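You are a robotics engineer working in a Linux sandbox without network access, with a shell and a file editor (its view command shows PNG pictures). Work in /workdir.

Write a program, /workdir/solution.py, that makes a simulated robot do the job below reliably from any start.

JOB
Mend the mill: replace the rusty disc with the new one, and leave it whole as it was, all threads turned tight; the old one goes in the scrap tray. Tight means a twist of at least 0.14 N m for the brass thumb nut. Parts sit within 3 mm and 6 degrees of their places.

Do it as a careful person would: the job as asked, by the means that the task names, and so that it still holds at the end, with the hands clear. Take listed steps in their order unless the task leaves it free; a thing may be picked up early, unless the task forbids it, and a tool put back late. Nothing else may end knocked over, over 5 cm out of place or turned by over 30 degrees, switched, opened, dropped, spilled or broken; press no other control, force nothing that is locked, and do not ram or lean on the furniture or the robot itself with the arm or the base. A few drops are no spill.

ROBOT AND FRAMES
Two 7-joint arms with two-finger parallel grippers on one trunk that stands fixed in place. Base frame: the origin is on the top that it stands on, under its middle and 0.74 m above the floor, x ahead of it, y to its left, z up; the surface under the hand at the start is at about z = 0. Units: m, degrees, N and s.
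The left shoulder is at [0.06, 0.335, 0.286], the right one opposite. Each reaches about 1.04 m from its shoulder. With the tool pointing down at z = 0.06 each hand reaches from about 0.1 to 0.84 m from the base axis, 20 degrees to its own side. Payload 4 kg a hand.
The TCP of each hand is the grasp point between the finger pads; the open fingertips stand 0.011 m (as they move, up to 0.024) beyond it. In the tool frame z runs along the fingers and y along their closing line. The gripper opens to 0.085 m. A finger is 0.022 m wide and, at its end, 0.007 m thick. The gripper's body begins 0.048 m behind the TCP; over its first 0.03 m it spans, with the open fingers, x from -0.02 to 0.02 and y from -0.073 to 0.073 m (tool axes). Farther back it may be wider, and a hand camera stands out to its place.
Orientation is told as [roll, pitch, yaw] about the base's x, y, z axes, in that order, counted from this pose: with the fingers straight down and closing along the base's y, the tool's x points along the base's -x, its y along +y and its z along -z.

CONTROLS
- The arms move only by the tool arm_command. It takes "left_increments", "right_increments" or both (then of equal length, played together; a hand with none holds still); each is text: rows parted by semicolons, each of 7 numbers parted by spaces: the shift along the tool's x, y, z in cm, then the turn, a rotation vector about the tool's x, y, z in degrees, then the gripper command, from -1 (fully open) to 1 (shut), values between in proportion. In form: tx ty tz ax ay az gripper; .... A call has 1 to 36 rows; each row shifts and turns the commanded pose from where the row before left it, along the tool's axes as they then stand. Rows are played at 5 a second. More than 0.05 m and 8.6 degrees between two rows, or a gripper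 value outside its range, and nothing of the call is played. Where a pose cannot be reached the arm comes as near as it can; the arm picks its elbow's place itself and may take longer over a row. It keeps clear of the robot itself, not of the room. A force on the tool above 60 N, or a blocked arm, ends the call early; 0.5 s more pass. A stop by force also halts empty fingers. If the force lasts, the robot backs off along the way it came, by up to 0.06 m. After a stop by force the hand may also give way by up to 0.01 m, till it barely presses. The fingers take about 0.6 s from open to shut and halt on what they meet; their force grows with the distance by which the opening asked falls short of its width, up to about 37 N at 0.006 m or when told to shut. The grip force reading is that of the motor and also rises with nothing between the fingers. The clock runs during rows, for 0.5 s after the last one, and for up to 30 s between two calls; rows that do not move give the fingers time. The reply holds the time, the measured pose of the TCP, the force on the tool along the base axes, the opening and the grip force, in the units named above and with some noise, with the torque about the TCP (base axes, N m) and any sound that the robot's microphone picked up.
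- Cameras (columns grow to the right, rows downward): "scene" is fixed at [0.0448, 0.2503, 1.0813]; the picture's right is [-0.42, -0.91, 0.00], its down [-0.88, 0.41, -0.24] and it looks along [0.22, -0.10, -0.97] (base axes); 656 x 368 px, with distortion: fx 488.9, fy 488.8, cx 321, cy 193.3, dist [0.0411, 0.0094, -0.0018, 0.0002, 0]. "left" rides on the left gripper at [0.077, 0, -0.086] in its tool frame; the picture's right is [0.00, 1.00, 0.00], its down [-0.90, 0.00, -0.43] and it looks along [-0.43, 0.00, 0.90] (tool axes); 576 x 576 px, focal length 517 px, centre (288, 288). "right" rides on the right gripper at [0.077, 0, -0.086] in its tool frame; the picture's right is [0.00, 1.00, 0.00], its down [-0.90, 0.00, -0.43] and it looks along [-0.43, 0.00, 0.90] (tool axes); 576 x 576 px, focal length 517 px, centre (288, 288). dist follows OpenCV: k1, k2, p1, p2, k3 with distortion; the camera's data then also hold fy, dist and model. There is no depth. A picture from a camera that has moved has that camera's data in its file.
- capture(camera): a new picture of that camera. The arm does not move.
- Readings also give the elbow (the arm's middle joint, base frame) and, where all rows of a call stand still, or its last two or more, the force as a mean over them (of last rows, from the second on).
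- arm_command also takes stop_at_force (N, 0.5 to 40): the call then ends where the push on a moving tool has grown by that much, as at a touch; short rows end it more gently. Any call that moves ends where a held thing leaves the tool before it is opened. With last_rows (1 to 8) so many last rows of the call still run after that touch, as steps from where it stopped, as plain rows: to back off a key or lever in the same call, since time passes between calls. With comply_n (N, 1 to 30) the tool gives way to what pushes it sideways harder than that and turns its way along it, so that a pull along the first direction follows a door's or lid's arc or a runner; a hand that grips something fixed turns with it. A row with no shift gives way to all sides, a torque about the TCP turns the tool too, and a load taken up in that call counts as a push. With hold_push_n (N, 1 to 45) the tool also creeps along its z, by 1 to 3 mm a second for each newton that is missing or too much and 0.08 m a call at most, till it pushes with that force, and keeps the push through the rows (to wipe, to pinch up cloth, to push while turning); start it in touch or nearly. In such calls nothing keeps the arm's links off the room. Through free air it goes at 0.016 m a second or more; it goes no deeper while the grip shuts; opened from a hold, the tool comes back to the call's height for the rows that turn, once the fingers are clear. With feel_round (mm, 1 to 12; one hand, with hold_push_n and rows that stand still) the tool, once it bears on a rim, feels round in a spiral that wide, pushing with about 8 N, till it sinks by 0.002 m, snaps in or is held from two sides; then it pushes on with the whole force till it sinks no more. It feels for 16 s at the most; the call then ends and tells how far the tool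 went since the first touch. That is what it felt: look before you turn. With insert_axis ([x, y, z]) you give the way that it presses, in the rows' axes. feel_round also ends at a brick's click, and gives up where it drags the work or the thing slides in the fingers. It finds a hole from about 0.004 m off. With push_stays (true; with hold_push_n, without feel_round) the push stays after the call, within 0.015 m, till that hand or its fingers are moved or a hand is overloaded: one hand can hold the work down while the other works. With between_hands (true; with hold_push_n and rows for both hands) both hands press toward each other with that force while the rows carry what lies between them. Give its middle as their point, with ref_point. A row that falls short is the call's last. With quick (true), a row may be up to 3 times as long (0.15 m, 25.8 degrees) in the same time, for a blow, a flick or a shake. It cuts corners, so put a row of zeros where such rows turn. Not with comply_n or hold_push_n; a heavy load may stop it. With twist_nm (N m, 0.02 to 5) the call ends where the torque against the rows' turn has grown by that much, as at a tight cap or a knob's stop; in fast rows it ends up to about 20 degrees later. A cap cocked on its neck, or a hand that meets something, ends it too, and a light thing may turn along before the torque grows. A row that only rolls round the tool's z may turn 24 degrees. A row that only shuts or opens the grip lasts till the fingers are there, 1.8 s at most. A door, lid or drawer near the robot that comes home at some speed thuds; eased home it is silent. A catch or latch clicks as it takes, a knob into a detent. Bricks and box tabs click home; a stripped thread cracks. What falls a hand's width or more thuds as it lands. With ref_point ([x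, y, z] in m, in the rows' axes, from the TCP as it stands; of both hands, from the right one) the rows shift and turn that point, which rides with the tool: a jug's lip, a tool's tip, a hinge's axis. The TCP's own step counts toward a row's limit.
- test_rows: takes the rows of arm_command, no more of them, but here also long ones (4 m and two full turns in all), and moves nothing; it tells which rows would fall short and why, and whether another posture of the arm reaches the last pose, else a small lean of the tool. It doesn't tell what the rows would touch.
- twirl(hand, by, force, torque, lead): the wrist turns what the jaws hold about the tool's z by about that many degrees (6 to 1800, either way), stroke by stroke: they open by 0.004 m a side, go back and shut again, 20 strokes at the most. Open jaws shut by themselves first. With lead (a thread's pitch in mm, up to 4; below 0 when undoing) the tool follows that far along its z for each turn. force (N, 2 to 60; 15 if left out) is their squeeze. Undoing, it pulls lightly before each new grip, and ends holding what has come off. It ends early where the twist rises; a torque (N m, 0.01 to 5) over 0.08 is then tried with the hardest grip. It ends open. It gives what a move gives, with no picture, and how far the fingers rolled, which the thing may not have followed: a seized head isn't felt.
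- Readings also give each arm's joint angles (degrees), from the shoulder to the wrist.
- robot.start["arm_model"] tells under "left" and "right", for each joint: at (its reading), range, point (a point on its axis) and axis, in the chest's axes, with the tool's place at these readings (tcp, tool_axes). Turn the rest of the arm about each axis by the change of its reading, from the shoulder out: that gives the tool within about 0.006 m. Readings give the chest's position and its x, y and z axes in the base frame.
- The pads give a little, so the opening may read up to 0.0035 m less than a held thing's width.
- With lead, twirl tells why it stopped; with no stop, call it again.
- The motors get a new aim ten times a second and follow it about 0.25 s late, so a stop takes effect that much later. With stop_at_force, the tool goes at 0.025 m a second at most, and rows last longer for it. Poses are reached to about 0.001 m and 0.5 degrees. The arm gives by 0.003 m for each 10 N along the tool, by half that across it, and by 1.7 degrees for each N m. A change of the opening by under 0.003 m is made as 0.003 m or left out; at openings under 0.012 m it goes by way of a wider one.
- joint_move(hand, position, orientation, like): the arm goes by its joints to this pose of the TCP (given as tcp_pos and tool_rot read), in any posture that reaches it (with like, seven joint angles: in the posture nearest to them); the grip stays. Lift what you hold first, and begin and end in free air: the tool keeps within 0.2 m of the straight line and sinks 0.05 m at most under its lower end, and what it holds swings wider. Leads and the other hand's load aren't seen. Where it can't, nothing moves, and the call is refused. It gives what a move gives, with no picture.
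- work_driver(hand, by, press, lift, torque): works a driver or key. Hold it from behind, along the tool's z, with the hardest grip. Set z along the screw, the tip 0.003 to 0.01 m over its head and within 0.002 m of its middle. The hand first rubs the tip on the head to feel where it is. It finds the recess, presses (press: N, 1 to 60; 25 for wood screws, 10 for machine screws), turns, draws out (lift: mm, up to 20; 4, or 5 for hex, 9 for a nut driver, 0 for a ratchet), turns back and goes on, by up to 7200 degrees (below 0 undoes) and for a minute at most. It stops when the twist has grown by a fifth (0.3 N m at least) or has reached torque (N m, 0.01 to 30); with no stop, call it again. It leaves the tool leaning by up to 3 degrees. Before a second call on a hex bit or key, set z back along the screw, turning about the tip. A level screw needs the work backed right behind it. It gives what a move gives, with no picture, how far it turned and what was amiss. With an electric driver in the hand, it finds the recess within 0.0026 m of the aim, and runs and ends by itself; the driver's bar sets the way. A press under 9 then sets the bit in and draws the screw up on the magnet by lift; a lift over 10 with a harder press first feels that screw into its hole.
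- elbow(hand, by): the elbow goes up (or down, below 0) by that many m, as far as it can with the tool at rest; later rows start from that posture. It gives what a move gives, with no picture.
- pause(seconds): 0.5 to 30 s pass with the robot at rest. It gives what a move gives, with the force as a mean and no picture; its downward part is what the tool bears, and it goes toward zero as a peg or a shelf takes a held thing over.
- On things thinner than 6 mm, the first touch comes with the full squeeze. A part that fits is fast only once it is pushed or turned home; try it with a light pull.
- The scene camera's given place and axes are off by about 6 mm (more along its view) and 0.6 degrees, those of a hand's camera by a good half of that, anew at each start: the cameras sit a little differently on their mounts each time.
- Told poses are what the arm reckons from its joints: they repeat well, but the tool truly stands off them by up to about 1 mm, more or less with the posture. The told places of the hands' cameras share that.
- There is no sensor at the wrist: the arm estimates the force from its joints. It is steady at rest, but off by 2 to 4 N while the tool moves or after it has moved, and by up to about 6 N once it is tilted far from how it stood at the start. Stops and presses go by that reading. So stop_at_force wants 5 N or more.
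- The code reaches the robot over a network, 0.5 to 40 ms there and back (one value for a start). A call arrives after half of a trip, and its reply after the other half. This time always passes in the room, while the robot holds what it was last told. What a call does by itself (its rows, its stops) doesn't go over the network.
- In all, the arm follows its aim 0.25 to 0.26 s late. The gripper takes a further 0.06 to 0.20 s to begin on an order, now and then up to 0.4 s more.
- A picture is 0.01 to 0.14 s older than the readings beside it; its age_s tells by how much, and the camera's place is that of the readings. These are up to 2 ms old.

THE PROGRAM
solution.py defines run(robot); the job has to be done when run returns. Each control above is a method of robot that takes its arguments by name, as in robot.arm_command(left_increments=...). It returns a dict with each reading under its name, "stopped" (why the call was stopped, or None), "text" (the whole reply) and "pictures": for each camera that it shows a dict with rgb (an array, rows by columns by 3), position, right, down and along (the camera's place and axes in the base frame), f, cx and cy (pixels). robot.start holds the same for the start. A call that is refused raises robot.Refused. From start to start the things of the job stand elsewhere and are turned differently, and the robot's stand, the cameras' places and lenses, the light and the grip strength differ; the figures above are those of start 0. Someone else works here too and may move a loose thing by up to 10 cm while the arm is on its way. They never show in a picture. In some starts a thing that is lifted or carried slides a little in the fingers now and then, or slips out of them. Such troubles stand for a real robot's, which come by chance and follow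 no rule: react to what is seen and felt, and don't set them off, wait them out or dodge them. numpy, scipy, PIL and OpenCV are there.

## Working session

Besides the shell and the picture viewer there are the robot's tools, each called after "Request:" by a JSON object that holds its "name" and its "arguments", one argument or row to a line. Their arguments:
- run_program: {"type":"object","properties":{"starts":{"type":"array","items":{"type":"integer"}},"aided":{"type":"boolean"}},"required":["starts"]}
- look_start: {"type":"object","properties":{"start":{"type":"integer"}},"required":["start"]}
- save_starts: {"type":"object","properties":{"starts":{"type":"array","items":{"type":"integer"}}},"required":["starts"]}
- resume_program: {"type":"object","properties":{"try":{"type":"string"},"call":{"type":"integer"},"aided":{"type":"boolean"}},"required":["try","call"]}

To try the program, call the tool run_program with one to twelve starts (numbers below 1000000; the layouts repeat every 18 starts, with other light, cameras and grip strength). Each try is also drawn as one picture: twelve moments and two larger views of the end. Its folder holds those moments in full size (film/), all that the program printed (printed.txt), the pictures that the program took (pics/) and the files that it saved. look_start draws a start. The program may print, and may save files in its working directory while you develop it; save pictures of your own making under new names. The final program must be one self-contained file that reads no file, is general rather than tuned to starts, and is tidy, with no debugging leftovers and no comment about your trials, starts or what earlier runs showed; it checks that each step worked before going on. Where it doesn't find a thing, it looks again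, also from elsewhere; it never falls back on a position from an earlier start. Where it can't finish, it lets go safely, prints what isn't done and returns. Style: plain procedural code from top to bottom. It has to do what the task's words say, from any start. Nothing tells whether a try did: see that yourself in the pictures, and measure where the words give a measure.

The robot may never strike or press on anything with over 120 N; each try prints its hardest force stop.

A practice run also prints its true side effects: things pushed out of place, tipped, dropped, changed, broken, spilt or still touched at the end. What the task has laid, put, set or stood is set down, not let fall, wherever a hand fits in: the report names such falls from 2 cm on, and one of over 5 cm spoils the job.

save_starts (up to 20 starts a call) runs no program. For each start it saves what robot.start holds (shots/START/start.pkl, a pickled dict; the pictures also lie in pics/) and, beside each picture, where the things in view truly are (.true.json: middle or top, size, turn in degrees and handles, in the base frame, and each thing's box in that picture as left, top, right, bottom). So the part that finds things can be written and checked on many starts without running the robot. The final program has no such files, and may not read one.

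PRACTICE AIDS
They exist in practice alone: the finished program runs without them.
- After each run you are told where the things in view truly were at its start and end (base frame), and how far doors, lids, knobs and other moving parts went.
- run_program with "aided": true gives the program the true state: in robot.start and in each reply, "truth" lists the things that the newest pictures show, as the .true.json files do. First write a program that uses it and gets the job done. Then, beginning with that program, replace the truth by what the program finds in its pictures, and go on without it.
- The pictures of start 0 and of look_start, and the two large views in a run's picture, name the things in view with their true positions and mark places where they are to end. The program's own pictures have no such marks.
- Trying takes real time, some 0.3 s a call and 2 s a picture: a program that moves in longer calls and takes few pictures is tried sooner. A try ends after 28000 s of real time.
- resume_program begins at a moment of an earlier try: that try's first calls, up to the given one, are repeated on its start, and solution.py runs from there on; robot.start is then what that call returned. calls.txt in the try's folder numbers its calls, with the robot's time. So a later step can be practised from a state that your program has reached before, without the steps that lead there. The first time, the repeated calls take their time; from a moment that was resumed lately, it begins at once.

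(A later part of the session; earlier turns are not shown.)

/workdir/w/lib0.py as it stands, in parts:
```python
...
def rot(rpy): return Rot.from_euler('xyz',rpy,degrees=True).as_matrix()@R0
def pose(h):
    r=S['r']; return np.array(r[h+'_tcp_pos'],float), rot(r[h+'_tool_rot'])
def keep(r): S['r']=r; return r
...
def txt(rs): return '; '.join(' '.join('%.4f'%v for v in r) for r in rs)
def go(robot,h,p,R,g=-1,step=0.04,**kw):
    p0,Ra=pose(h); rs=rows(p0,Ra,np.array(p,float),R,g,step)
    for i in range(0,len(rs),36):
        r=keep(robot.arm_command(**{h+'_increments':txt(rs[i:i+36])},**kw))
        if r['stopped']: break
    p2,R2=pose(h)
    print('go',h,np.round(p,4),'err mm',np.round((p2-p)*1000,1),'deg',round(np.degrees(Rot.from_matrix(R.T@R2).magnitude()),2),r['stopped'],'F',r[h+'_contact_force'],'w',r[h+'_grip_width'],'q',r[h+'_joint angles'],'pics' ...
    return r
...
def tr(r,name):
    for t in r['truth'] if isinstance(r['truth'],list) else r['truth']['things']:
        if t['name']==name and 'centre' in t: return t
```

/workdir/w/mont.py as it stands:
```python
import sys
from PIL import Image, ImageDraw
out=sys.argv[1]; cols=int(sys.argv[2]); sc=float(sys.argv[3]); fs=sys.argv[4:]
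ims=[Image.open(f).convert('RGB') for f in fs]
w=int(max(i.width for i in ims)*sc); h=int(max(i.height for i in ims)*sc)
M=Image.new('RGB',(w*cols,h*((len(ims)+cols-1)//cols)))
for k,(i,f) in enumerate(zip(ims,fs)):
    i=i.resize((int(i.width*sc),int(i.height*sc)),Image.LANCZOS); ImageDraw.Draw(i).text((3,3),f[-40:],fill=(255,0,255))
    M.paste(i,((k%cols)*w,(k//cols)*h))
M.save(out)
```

View /workdir/w/a.png

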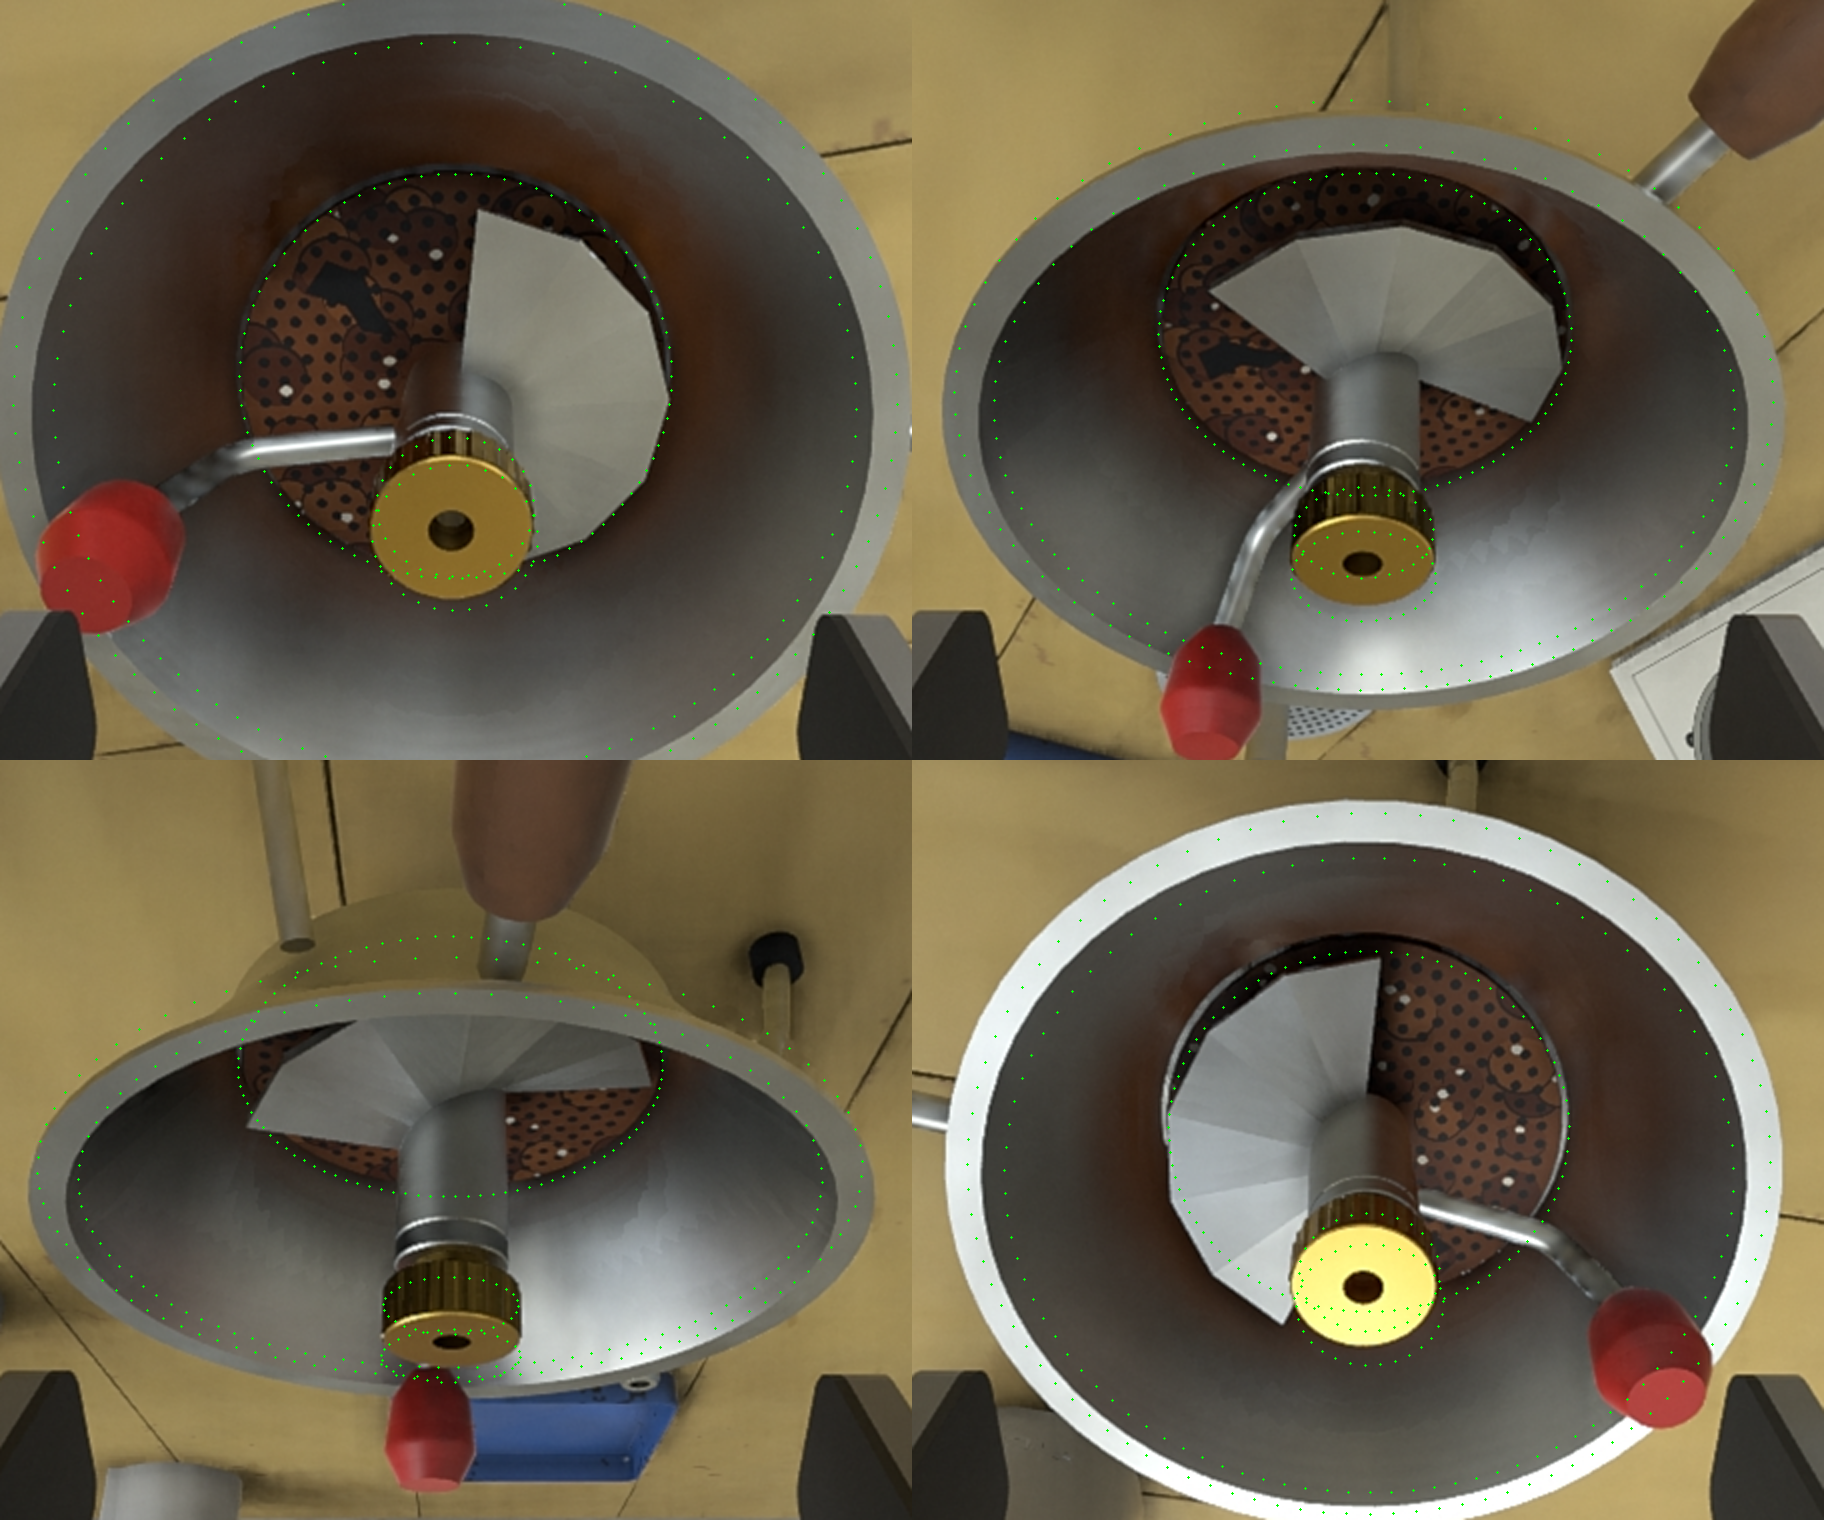

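```bash
cd /workdir && cat >> w/lib0.py <<'E'
def gc(w): return float(np.clip(1-2*w/0.085,-1,1))
def show(r,h,tag=''):
    extra=[l for l in r['text'].split('\n') if not l.startswith(('left_','right_','chest','t:'))]
    print(tag,'t',r['t'],r[h+'_tcp_pos'],r[h+'_tool_rot'],'F',r[h+'_contact_force'],'T',r[h+'_torque'],'w',r[h+'_grip_width'],r[h+'_grip_force'],'q',r[h+'_joint angles'],'stopped:',r['stopped'],extra)
def truth(robot,cam='scene',names=('food mill bowl','mill crank','brass thumb nut','rusty disc','new disc')):
    r=robot.capture(camera=cam)
    for t in r['truth']:
        if t['name'] in names: print('   ',t['name'],t['centre'],t['yaw'],t['tilt'],t['foot_top_z'],{k:v for k,v in t.items() if k not in('name','centre','yaw','tilt','foot_top_z','size','box')})
    return r
def grip(robot,h,g,n=1):
    return keep(robot.arm_command(**{h+'_increments':txt([[0]*6+[g]]*n)}))
E
cat > w/e2.py <<'E'
def run(robot):
    keep(robot.start); h='left'
    n=np.array(tr(robot.start,'brass thumb nut')['centre'])
    go(robot,'right',[0.35,-0.2,0.35],rot([0,0,0]))
    go(robot,h,[n[0],n[1],0.2],rot([0,0,-5]),gc(0.045)); truth(robot,h)
    go(robot,h,[n[0],n[1],0.136],rot([0,0,-5]),gc(0.045),step=0.01); truth(robot,h)
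    show(grip(robot,h,gc(0.02)),h,'grip'); truth(robot,h)
    for i in range(8):
        r=keep(robot.twirl(hand=h,by=-360,force=30,lead=-1.25)); show(r,h,'twirl'); 
        if i==0: print(r['text']); print(r.keys())
        truth(robot,h)
E
cat w/lib0.py w/e2.py > solution.py
```

```text
(no output)
```

Request:
{"name": "run_program", "arguments": {
  "starts": [0],
  "aided": true
}}

```text
start 0: the program ran to its end; ended at 337 s after 23 calls; force stops 0; side effects: none; picture: runs/004_start0/film.png
truly, at the start (base frame, m): food mill bowl middle [0.274, 0.275, 0.059], turned -95.0 degrees; new disc middle [0.348, 0.004, 0.025], turned 13.0 degrees; mill crank middle [0.264, 0.218, 0.098], turned -95.0 degrees; brass thumb nut middle [0.265, 0.231, 0.116], turned -95.0 degrees; rusty disc middle [0.265, 0.231, 0.075], turned -95.0 degrees; scrap tray top [0.31, -0.18, 0.004], turned -90.0 degrees; crank rest middle [0.32, 0.495, 0.03], turned -90.0 degrees; leaflet middle [0.596, 0.288, 0.133], turned -98.0 degrees; scrap tray middle [0.31, -0.18, 0.011], turned -90.0 degrees
truly, at the end (base frame, m): food mill bowl middle [0.269, 0.267, 0.059], turned -88.0 degrees; new disc middle [0.348, 0.004, 0.025], turned 13.0 degrees; mill crank middle [0.267, 0.208, 0.097], turned -86.0 degrees; brass thumb nut middle [0.266, 0.221, 0.123], turned 154.0 degrees; rusty disc middle [0.266, 0.222, 0.075], turned -86.0 degrees; scrap tray top [0.31, -0.18, 0.004], turned -90.0 degrees; crank rest middle [0.32, 0.495, 0.03], turned -90.0 degrees; leaflet middle [0.596, 0.288, 0.133], turned -98.0 degrees; scrap tray middle [0.31, -0.18, 0.011], turned -90.0 degrees
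-52.2, 81.5, -120.8] stopped: None ['fingers rolled: -360.0', 'strokes: 3']
    food mill bowl [0.273, 0.268, 0.059] -94.0 0 [0.0, 0.118] {}
    new disc [0.348, 0.004, 0.025] 13.0 0 [0.0, 0.05] {}
    mill crank [0.265, 0.21, 0.098] -94.0 3 [0.052, 0.144] {}
    brass thumb nut [0.266, 0.224, 0.121] -94.0 0 [0.112, 0.13] {}
    rusty disc [0.265, 0.224, 0.075] -94.0 0 [0.05, 0.1] {}
twirl t 204.7 [0.2653, 0.2227, 0.1426] [1.3, -0.3, -4.8] F [0.0, 1.9, -0.7] T [-0.32, 0.08, 0.02] w 0.0451 0.0 q [-94.4, -59.7, -65.8, 135.8, -52.0, 82.1, -120.7] stopped: None ['fingers rolled: -360.0', 'strokes: 3']
    food mill bowl [0.274, 0.268, 0.059] -94.0 0 [0.0, 0.118] {}
    new disc [0.348, 0.004, 0.025] 13.0 0 [0.0, 0.05] {}
    mill crank [0.265, 0.21, 0.098] -94.0 3 [0.052, 0.144] {}
    brass thumb nut [0.266, 0.223, 0.122] -95.0 0 [0.113, 0.131] {}
    rusty disc [0.266, 0.223, 0.075] -94.0 0 [0.05, 0.1] {}
twirl t 242.9 [0.266, 0.2217, 0.1441] [1.4, -0.2, -4.7] F [-1.7, 0.8, 0.7] T [-0.2, -0.08, -0.13] w 0.0451 0.0 q [-94.4, -59.9, -65.6, 135.4, -51.8, 82.7, -121.0] stopped: None ['fingers rolled: -360.0', 'strokes: 3']
    food mill bowl [0.274, 0.267, 0.059] -95.0 0 [0.0, 0.118] {}
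    new disc [0.348, 0.004, 0.025] 13.0 0 [0.0, 0.05] {}
    mill crank [0.265, 0.209, 0.098] -95.0 3 [0.052, 0.144] {}
    brass thumb nut [0.266, 0.222, 0.123] -95.0 0 [0.114, 0.132] {}
    rusty disc [0.266, 0.223, 0.075] -95.0 0 [0.05, 0.1] {}
twirl t 291.3 [0.2663, 0.22, 0.1455] [1.1, 0.1, -6.4] F [-3.0, 1.2, 0.6] T [-0.1, -0.25, -0.05] w 0.0455 0.0 q [-94.4, -59.8, -65.7, 135.0, -51.7, 83.1, -119.7] stopped: None ['fingers rolled: -360.0', 'strokes: 5']
    food mill bowl [0.222, 0.224, 0.059] 2.0 0 [0.0, 0.118] {}
    new disc [0.348, 0.004, 0.025] 13.0 0 [0.0, 0.05] {}
    mill crank [0.28, 0.221, 0.098] 2.0 3 [0.051, 0.144] {}
    brass thumb nut [0.267, 0.22, 0.123] -116.0 0 [0.114, 0.132] {}
    rusty disc [0.267, 0.22, 0.075] 2.0 0 [0.05, 0.1] {}
twirl t 337.2 [0.269, 0.2206, 0.1469] [1.1, 0.4, -8.5] F [-1.0, 1.3, 0.0] T [-0.16, -0.01, -0.03] w 0.0444 0.0 q [-94.9, -59.3, -66.2, 134.3, -51.5, 83.0, -117.9] stopped: None ['fingers rolled: -360.0', 'strokes: 4']
    food mill bowl [0.269, 0.267, 0.059] -88.0 0 [0.0, 0.118] {}
    new disc [0.348, 0.004, 0.025] 13.0 0 [0.0, 0.05] {}
    mill crank [0.267, 0.208, 0.097] -86.0 4 [0.051, 0.144] {}
    brass thumb nut [0.266, 0.221, 0.123] 154.0 0 [0.114, 0.132] {}
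    rusty disc [0.266, 0.222, 0.075] -86.0 0 [0.05, 0.1] {}
```

```bash
cd /workdir && d=$(ls -d runs/* | tail -1); cat $d/printed.txt
```

```text
go right [ 0.35 -0.2   0.35] err mm [-0.3 -0.3  0.5] deg 0.14 None F [1.9, 0.9, 0.2] w 0.0851 q [28.5, 0.7, 4.7, 97.8, -0.2, 81.5, 156.4] pics []
go left [0.265 0.231 0.2  ] err mm [-0.5  0.1 -0.3] deg 0.42 None F [-2.3, 2.1, -0.7] w 0.0451 q [-67.7, -14.2, -77.6, 129.6, -16.6, 54.8, -174.8] pics []
    food mill bowl [0.274, 0.275, 0.059] -95.0 0 [0.0, 0.118] {}
    new disc [0.348, 0.004, 0.025] 13.0 0 [0.0, 0.05] {}
    mill crank [0.264, 0.218, 0.098] -95.0 2 [0.053, 0.143] {}
    brass thumb nut [0.265, 0.231, 0.116] -95.0 0 [0.107, 0.125] {}
    rusty disc [0.265, 0.231, 0.075] -95.0 0 [0.05, 0.1] {}
go left [0.265 0.231 0.136] err mm [ 0.6 -0.1  0.5] deg 0.33 None F [0.0, -0.4, -1.1] w 0.0451 q [-93.6, -22.9, -97.1, 137.2, -33.6, 45.0, -154.0] pics []
    food mill bowl [0.274, 0.275, 0.059] -95.0 0 [0.0, 0.118] {}
    new disc [0.348, 0.004, 0.025] 13.0 0 [0.0, 0.05] {}
    mill crank [0.264, 0.218, 0.098] -95.0 2 [0.053, 0.143] {}
    brass thumb nut [0.265, 0.231, 0.116] -95.0 0 [0.107, 0.125] {}
    rusty disc [0.265, 0.231, 0.075] -95.0 0 [0.05, 0.1] {}
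grip t 8.3 [0.2655, 0.2305, 0.1366] [-0.4, -0.1, -4.9] F [0.0, -2.8, -1.2] T [0.03, 0.16, 0.03] w 0.0301 32.0 q [-93.6, -22.8, -97.1, 137.2, -33.7, 44.9, -154.0] stopped: None ["left joints allow a turn about the tool's z of: [360.0, -80.0]"]
    food mill bowl [0.274, 0.275, 0.059] -95.0 0 [0.0, 0.118] {}
    new disc [0.348, 0.004, 0.025] 13.0 0 [0.0, 0.05] {}
    mill crank [0.264, 0.218, 0.098] -95.0 2 [0.053, 0.143] {}
    brass thumb nut [0.265, 0.23, 0.116] -95.0 0 [0.107, 0.125] {}
    rusty disc [0.265, 0.231, 0.075] -95.0 0 [0.05, 0.1] {}
twirl t 53.9 [0.2633, 0.2251, 0.1372] [0.2, -0.4, -4.9] F [0.2, -0.2, -1.3] T [0.11, 0.14, 0.04] w 0.0448 0.0 q [-93.0, -52.3, -71.3, 137.2, -51.6, 73.6, -124.0] stopped: None ['fingers rolled: -360.0', 'strokes: 4']
t: 53.9
left_tcp_pos: [0.2633, 0.2251, 0.1372]
left_tool_rot: [0.2, -0.4, -4.9]
left_contact_force: [0.2, -0.2, -1.3]
left_mean force: [0.09, -0.26, -1.11]
left_torque: [0.11, 0.14, 0.04]
left_grip_width: 0.0448
left_grip_force: 0.0
left_joint angles: [-93.0, -52.3, -71.3, 137.2, -51.6, 73.6, -124.0]
left_elbow: [0.0682, -0.0068, 0.538]
right_tcp_pos: [0.3499, -0.1995, 0.3502]
right_tool_rot: [0.0, 0.1, 0.1]
right_contact_force: [1.9, 0.8, -0.1]
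right_mean force: [1.85, 0.67, -0.14]
right_torque: [-0.24, 0.31, 0.08]
right_grip_width: 0.0851
right_grip_force: 0.0
right_joint angles: [28.5, 0.8, 4.7, 97.7, -0.1, 81.5, 156.3]
right_elbow: [0.068, -0.3319, 0.7071]
chest position: [-0.0, 0.0, 0.286]
chest axes: [[1.0, 0.0, 0.0], [0.0, 1.0, 0.0], [0.0, 0.0, 1.0]]
fingers rolled: -360.0
strokes: 4
dict_keys(['stopped', 'text', 't', 'left_tcp_pos', 'left_tool_rot', 'left_contact_force', 'left_mean force', 'left_torque', 'left_grip_width', 'left_grip_force', 'left_joint angles', 'left_elbow', 'right_tcp_pos', 'right_tool_rot', 'right_contact_force', 'right_mean force', 'right_torque', 'right_grip_width', 'right_grip_force', 'right_joint angles', 'right_elbow', 'chest position', 'chest axes', 'fingers rolled', 'strokes', 'truth', 'pictures'])
    food mill bowl [0.273, 0.27, 0.059] -94.0 0 [0.0, 0.118] {}
    new disc [0.348, 0.004, 0.025] 13.0 0 [0.0, 0.05] {}
    mill crank [0.264, 0.212, 0.098] -94.0 2 [0.052, 0.143] {}
    brass thumb nut [0.265, 0.225, 0.117] -95.0 0 [0.108, 0.126] {}
    rusty disc [0.265, 0.225, 0.075] -94.0 0 [0.05, 0.1] {}
twirl t 91.5 [0.2648, 0.224, 0.1385] [0.7, -0.7, -5.0] F [-2.6, 0.9, 0.4] T [-0.19, -0.2, -0.03] w 0.0451 0.0 q [-94.1, -57.0, -67.9, 136.8, -52.4, 78.6, -121.1] stopped: None ['fingers rolled: -360.0', 'strokes: 3']
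    food mill bowl [0.272, 0.269, 0.059] -93.0 0 [0.0, 0.118] {}
    new disc [0.348, 0.004, 0.025] 13.0 0 [0.0, 0.05] {}
    mill crank [0.265, 0.211, 0.098] -93.0 3 [0.052, 0.143] {}
    brass thumb nut [0.265, 0.224, 0.118] -95.0 0 [0.109, 0.127] {}
    rusty disc [0.265, 0.225, 0.075] -93.0 0 [0.05, 0.1] {}
twirl t 129.2 [0.2641, 0.2234, 0.14] [0.9, -0.6, -4.9] F [-0.2, 1.2, -0.5] T [-0.22, 0.02, -0.06] w 0.0451 0.2 q [-94.2, -58.5, -66.7, 136.5, -52.3, 80.5, -120.6] stopped: None ['fingers rolled: -360.0', 'strokes: 3']
    food mill bowl [0.273, 0.268, 0.059] -94.0 0 [0.0, 0.118] {}
    new disc [0.348, 0.004, 0.025] 13.0 0 [0.0, 0.05] {}
    mill crank [0.264, 0.21, 0.098] -94.0 3 [0.052, 0.144] {}
    brass thumb nut [0.265, 0.224, 0.119] -95.0 0 [0.11, 0.128] {}
    rusty disc [0.265, 0.224, 0.075] -94.0 0 [0.05, 0.1] {}
twirl t 167.0 [0.2654, 0.223, 0.141] [1.1, -0.3, -4.6] F [-2.1, 2.6, -0.3] T [-0.43, -0.26, -0.03] w 0.0451 0.1 q [-94.6, -59.3, -66.4, 136.0, -52.2, 81.5, -120.8] stopped: None ['fingers rolled: -360.0', 'strokes: 3']
    food mill bowl [0.273, 0.268, 0.059] -94.0 0 [0.0, 0.118] {}
    new disc [0.348, 0.004, 0.025] 13.0 0 [0.0, 0.05] {}
    mill crank [0.265, 0.21, 0.098] -94.0 3 [0.052, 0.144] {}
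    brass thumb nut [0.266, 0.224, 0.121] -94.0 0 [0.112, 0.13] {}
    rusty disc [0.265, 0.224, 0.075] -94.0 0 [0.05, 0.1] {}
twirl t 204.7 [0.2653, 0.2227, 0.1426] [1.3, -0.3, -4.8] F [0.0, 1.9, -0.7] T [-0.32, 0.08, 0.02] w 0.0451 0.0 q [-94.4, -59.7, -65.8, 135.8, -52.0, 82.1, -120.7] stopped: None ['fingers rolled: -360.0', 'strokes: 3']
    food mill bowl [0.274, 0.268, 0.059] -94.0 0 [0.0, 0.118] {}
    new disc [0.348, 0.004, 0.025] 13.0 0 [0.0, 0.05] {}
    mill crank [0.265, 0.21, 0.098] -94.0 3 [0.052, 0.144] {}
    brass thumb nut [0.266, 0.223, 0.122] -95.0 0 [0.113, 0.131] {}
    rusty disc [0.266, 0.223, 0.075] -94.0 0 [0.05, 0.1] {}
twirl t 242.9 [0.266, 0.2217, 0.1441] [1.4, -0.2, -4.7] F [-1.7, 0.8, 0.7] T [-0.2, -0.08, -0.13] w 0.0451 0.0 q [-94.4, -59.9, -65.6, 135.4, -51.8, 82.7, -121.0] stopped: None ['fingers rolled: -360.0', 'strokes: 3']
    food mill bowl [0.274, 0.267, 0.059] -95.0 0 [0.0, 0.118] {}
    new disc [0.348, 0.004, 0.025] 13.0 0 [0.0, 0.05] {}
    mill crank [0.265, 0.209, 0.098] -95.0 3 [0.052, 0.144] {}
    brass thumb nut [0.266, 0.222, 0.123] -95.0 0 [0.114, 0.132] {}
    rusty disc [0.266, 0.223, 0.075] -95.0 0 [0.05, 0.1] {}
twirl t 291.3 [0.2663, 0.22, 0.1455] [1.1, 0.1, -6.4] F [-3.0, 1.2, 0.6] T [-0.1, -0.25, -0.05] w 0.0455 0.0 q [-94.4, -59.8, -65.7, 135.0, -51.7, 83.1, -119.7] stopped: None ['fingers rolled: -360.0', 'strokes: 5']
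    food mill bowl [0.222, 0.224, 0.059] 2.0 0 [0.0, 0.118] {}
    new disc [0.348, 0.004, 0.025] 13.0 0 [0.0, 0.05] {}
    mill crank [0.28, 0.221, 0.098] 2.0 3 [0.051, 0.144] {}
    brass thumb nut [0.267, 0.22, 0.123] -116.0 0 [0.114, 0.132] {}
    rusty disc [0.267, 0.22, 0.075] 2.0 0 [0.05, 0.1] {}
twirl t 337.2 [0.269, 0.2206, 0.1469] [1.1, 0.4, -8.5] F [-1.0, 1.3, 0.0] T [-0.16, -0.01, -0.03] w 0.0444 0.0 q [-94.9, -59.3, -66.2, 134.3, -51.5, 83.0, -117.9] stopped: None ['fingers rolled: -360.0', 'strokes: 4']
    food mill bowl [0.269, 0.267, 0.059] -88.0 0 [0.0, 0.118] {}
    new disc [0.348, 0.004, 0.025] 13.0 0 [0.0, 0.05] {}
    mill crank [0.267, 0.208, 0.097] -86.0 4 [0.051, 0.144] {}
    brass thumb nut [0.266, 0.221, 0.123] 154.0 0 [0.114, 0.132] {}
    rusty disc [0.266, 0.222, 0.075] -86.0 0 [0.05, 0.1] {}
```

View /workdir/runs/004_start0/film.png

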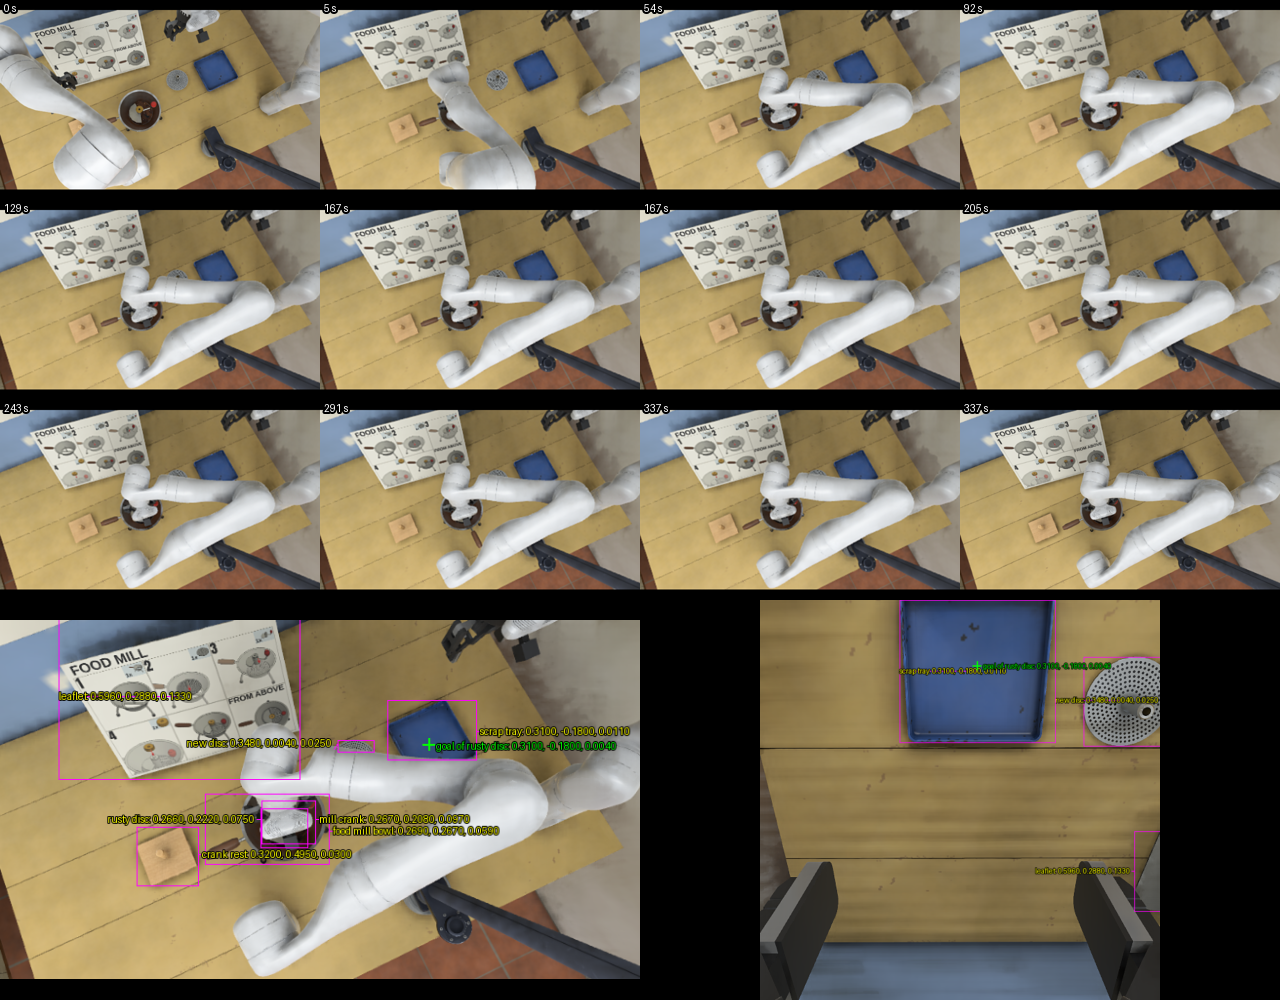

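```bash
cd /workdir && P=($(ls runs/004_start0/pics/*.png | grep -v 000_)); echo ${#P[@]}; python3 w/mont.py w/a.png 4 0.75 ${P[@]}; cat runs/004_start0/calls.txt; ls runs/004_start0/film
```

```text
11
1 1.9 s arm_command
2 5.1 s arm_command
3 5.1 s capture
4 7.1 s arm_command
5 7.1 s capture
6 8.3 s arm_command
7 8.3 s capture
8 53.9 s twirl
9 53.9 s capture
10 91.5 s twirl
11 91.6 s capture
12 129.2 s twirl
13 129.3 s capture
14 167.0 s twirl
15 167.0 s capture
16 204.7 s twirl
17 204.7 s capture
18 242.9 s twirl
19 242.9 s capture
20 291.3 s twirl
21 291.3 s capture
22 337.2 s twirl
23 337.2 s capture
00_0s.png
01_5s.png
02_54s.png
03_92s.png
04_129s.png
05_167s.png
06_167s.png
07_205s.png
08_243s.png
09_291s.png
10_337s.png
11_337s.png
```

View /workdir/w/a.png

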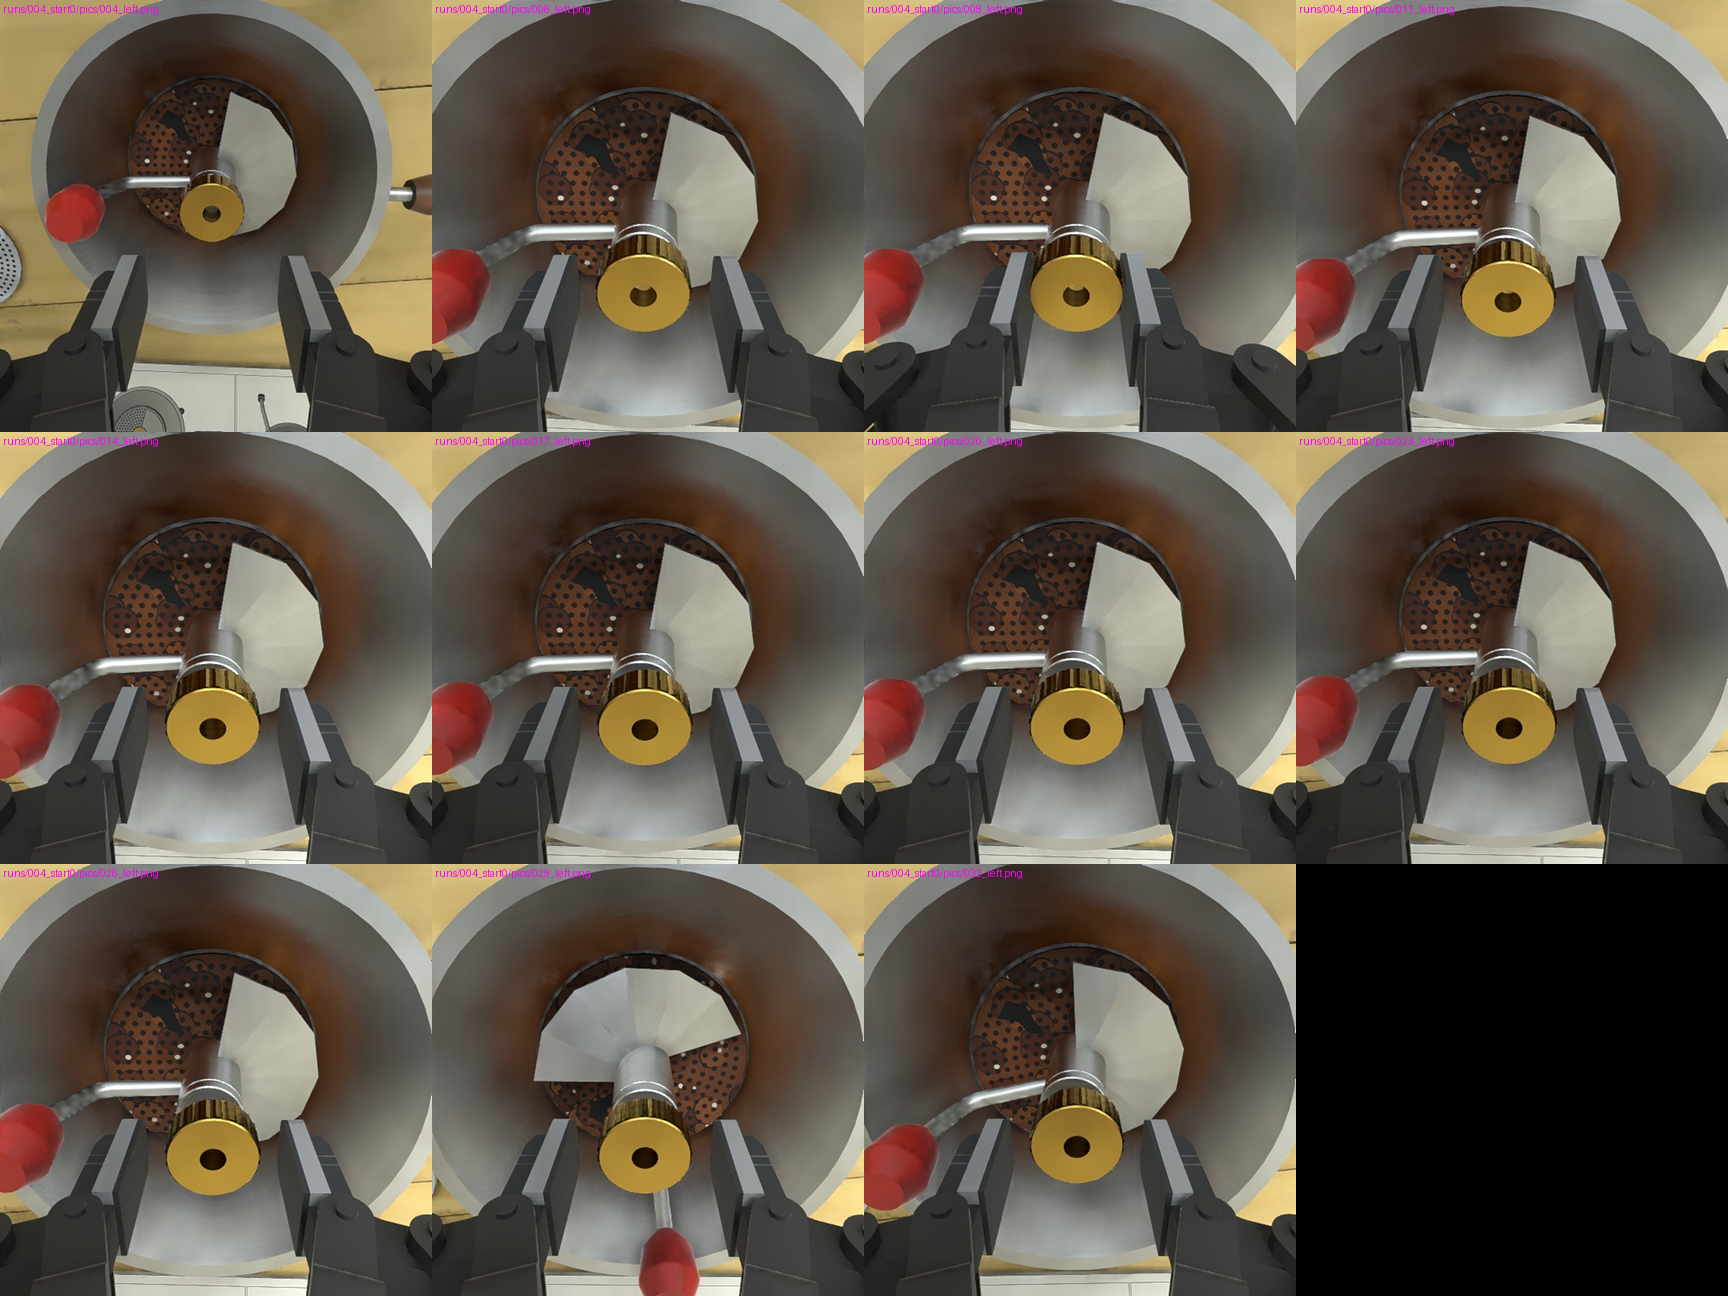

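```bash
cd /workdir && cat > w/e3.py <<'E'
def run(robot):
    keep(robot.start); h='left'
    p,R=pose(h); show(robot.start,h)
    p=np.array([0.266,0.2225,0.1435])
    go(robot,h,p,rot([0,0,-5]),gc(0.045))
    show(grip(robot,h,gc(0.02)),h,'grip'); truth(robot,h)
    for k in range(4):
        go(robot,h,p+[0,0,0.001*(k+1)],rot([0,0,-5]),gc(0.02)); show(keep(robot.pause(seconds=0.5)),h); truth(robot,h)
    go(robot,h,p,rot([0,0,-5]),gc(0.02))
    for k in range(6):
        r=keep(robot.arm_command(left_increments=txt([[0,0,-0.005,0,0,-7.5,gc(0.02)]]*2))); show(r,h,'turn'); truth(robot,h)
    p,R=pose(h)
    for k in range(4):
        go(robot,h,p+[0,0,0.002*(k+1)],R,gc(0.02)); show(keep(robot.pause(seconds=0.5)),h); truth(robot,h)
E
cat w/lib0.py w/e3.py > solution.py
```

```text
(no output)
```

Request:
{"name": "resume_program", "arguments": {
  "try": "004_start0",
  "call": 18,
  "aided": true
}}

```text
start 0: the program ran to its end; ended at 266 s after 40 calls; force stops 0; side effects: fm nut is still touched; picture: runs/005_start0/film.png
truly, at the start (base frame, m): food mill bowl middle [0.274, 0.275, 0.059], turned -95.0 degrees; new disc middle [0.348, 0.004, 0.025], turned 13.0 degrees; mill crank middle [0.264, 0.218, 0.098], turned -95.0 degrees; brass thumb nut middle [0.265, 0.231, 0.116], turned -95.0 degrees; rusty disc middle [0.265, 0.231, 0.075], turned -95.0 degrees; scrap tray top [0.31, -0.18, 0.004], turned -90.0 degrees; crank rest middle [0.32, 0.495, 0.03], turned -90.0 degrees; leaflet middle [0.596, 0.288, 0.133], turned -98.0 degrees; scrap tray middle [0.31, -0.18, 0.011], turned -90.0 degrees
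truly, at the end (base frame, m): food mill bowl middle [0.274, 0.267, 0.059], turned -95.0 degrees; new disc middle [0.348, 0.004, 0.025], turned 13.0 degrees; mill crank middle [0.265, 0.209, 0.098], turned -95.0 degrees; brass thumb nut middle [0.266, 0.223, 0.132], turned -11.0 degrees; rusty disc middle [0.266, 0.223, 0.075], turned -95.0 degrees; scrap tray top [0.31, -0.18, 0.004], turned -90.0 degrees; crank rest middle [0.32, 0.495, 0.03], turned -90.0 degrees; leaflet middle [0.596, 0.288, 0.133], turned -98.0 degrees; scrap tray middle [0.31, -0.18, 0.011], turned -90.0 degrees
-114.4, -85.5, -41.8, 135.7, -48.3, 117.6, -175.4] pics []
 t 260.4 [0.2663, 0.223, 0.1466] [0.2, 0.0, 78.3] F [-1.0, -0.1, -0.1] T [-0.07, -0.09, -0.06] w 0.0301 32.9 q [-114.4, -85.5, -41.8, 135.7, -48.3, 117.6, -175.4] stopped: None []
    food mill bowl [0.274, 0.267, 0.059] -95.0 0 [0.0, 0.118] {}
    new disc [0.348, 0.004, 0.025] 13.0 0 [0.0, 0.05] {}
    mill crank [0.265, 0.209, 0.098] -95.0 3 [0.051, 0.144] {}
    brass thumb nut [0.266, 0.223, 0.126] -11.0 1 [0.117, 0.136] {}
    rusty disc [0.266, 0.223, 0.075] -95.0 0 [0.05, 0.1] {}
go left [0.2663 0.2229 0.1483] err mm [0.  0.2 0.1] deg 0.2 None F [-1.4, 0.4, 0.7] w 0.0301 q [-114.4, -85.2, -41.6, 135.5, -48.1, 117.6, -175.5] pics []
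 t 262.2 [0.2662, 0.2231, 0.1482] [0.2, 0.0, 78.3] F [-1.4, 0.4, 0.7] T [-0.12, -0.07, -0.16] w 0.0301 32.6 q [-114.4, -85.2, -41.6, 135.5, -48.1, 117.6, -175.5] stopped: None []
    food mill bowl [0.274, 0.267, 0.059] -95.0 0 [0.0, 0.118] {}
    new disc [0.348, 0.004, 0.025] 13.0 0 [0.0, 0.05] {}
    mill crank [0.265, 0.209, 0.098] -95.0 3 [0.051, 0.144] {}
    brass thumb nut [0.266, 0.223, 0.128] -11.0 1 [0.119, 0.137] {}
    rusty disc [0.266, 0.223, 0.075] -95.0 0 [0.05, 0.1] {}
go left [0.2663 0.2229 0.1503] err mm [-0.2  0.3  0.2] deg 0.2 None F [-2.6, 0.6, 0.2] w 0.0301 q [-114.4, -84.9, -41.4, 135.3, -47.8, 117.6, -175.5] pics []
 t 264.0 [0.2661, 0.2232, 0.1504] [0.2, 0.0, 78.3] F [-2.6, 0.6, 0.2] T [-0.18, -0.31, -0.21] w 0.0301 32.8 q [-114.4, -85.0, -41.4, 135.3, -47.8, 117.6, -175.5] stopped: None []
    food mill bowl [0.274, 0.267, 0.059] -95.0 0 [0.0, 0.118] {}
    new disc [0.348, 0.004, 0.025] 13.0 0 [0.0, 0.05] {}
    mill crank [0.265, 0.209, 0.098] -95.0 3 [0.051, 0.144] {}
    brass thumb nut [0.266, 0.223, 0.13] -11.0 1 [0.121, 0.14] {}
    rusty disc [0.266, 0.223, 0.075] -95.0 0 [0.05, 0.1] {}
go left [0.2663 0.2229 0.1523] err mm [-0.1  0.3 -0.1] deg 0.57 None F [-3.5, 1.2, -1.6] w 0.0301 q [-114.6, -84.1, -41.4, 135.5, -47.6, 117.4, -175.0] pics []
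 t 265.9 [0.2662, 0.2233, 0.152] [-0.2, 0.6, 78.3] F [-3.5, 1.2, -1.6] T [-0.29, -0.47, -0.08] w 0.0301 33.6 q [-114.6, -84.2, -41.4, 135.5, -47.7, 117.4, -175.0] stopped: None []
    food mill bowl [0.274, 0.267, 0.059] -95.0 0 [0.0, 0.118] {}
    new disc [0.348, 0.004, 0.025] 13.0 0 [0.0, 0.05] {}
    mill crank [0.265, 0.209, 0.098] -95.0 3 [0.051, 0.144] {}
    brass thumb nut [0.266, 0.223, 0.132] -11.0 1 [0.123, 0.141] {}
    rusty disc [0.266, 0.223, 0.075] -95.0 0 [0.05, 0.1] {}
```

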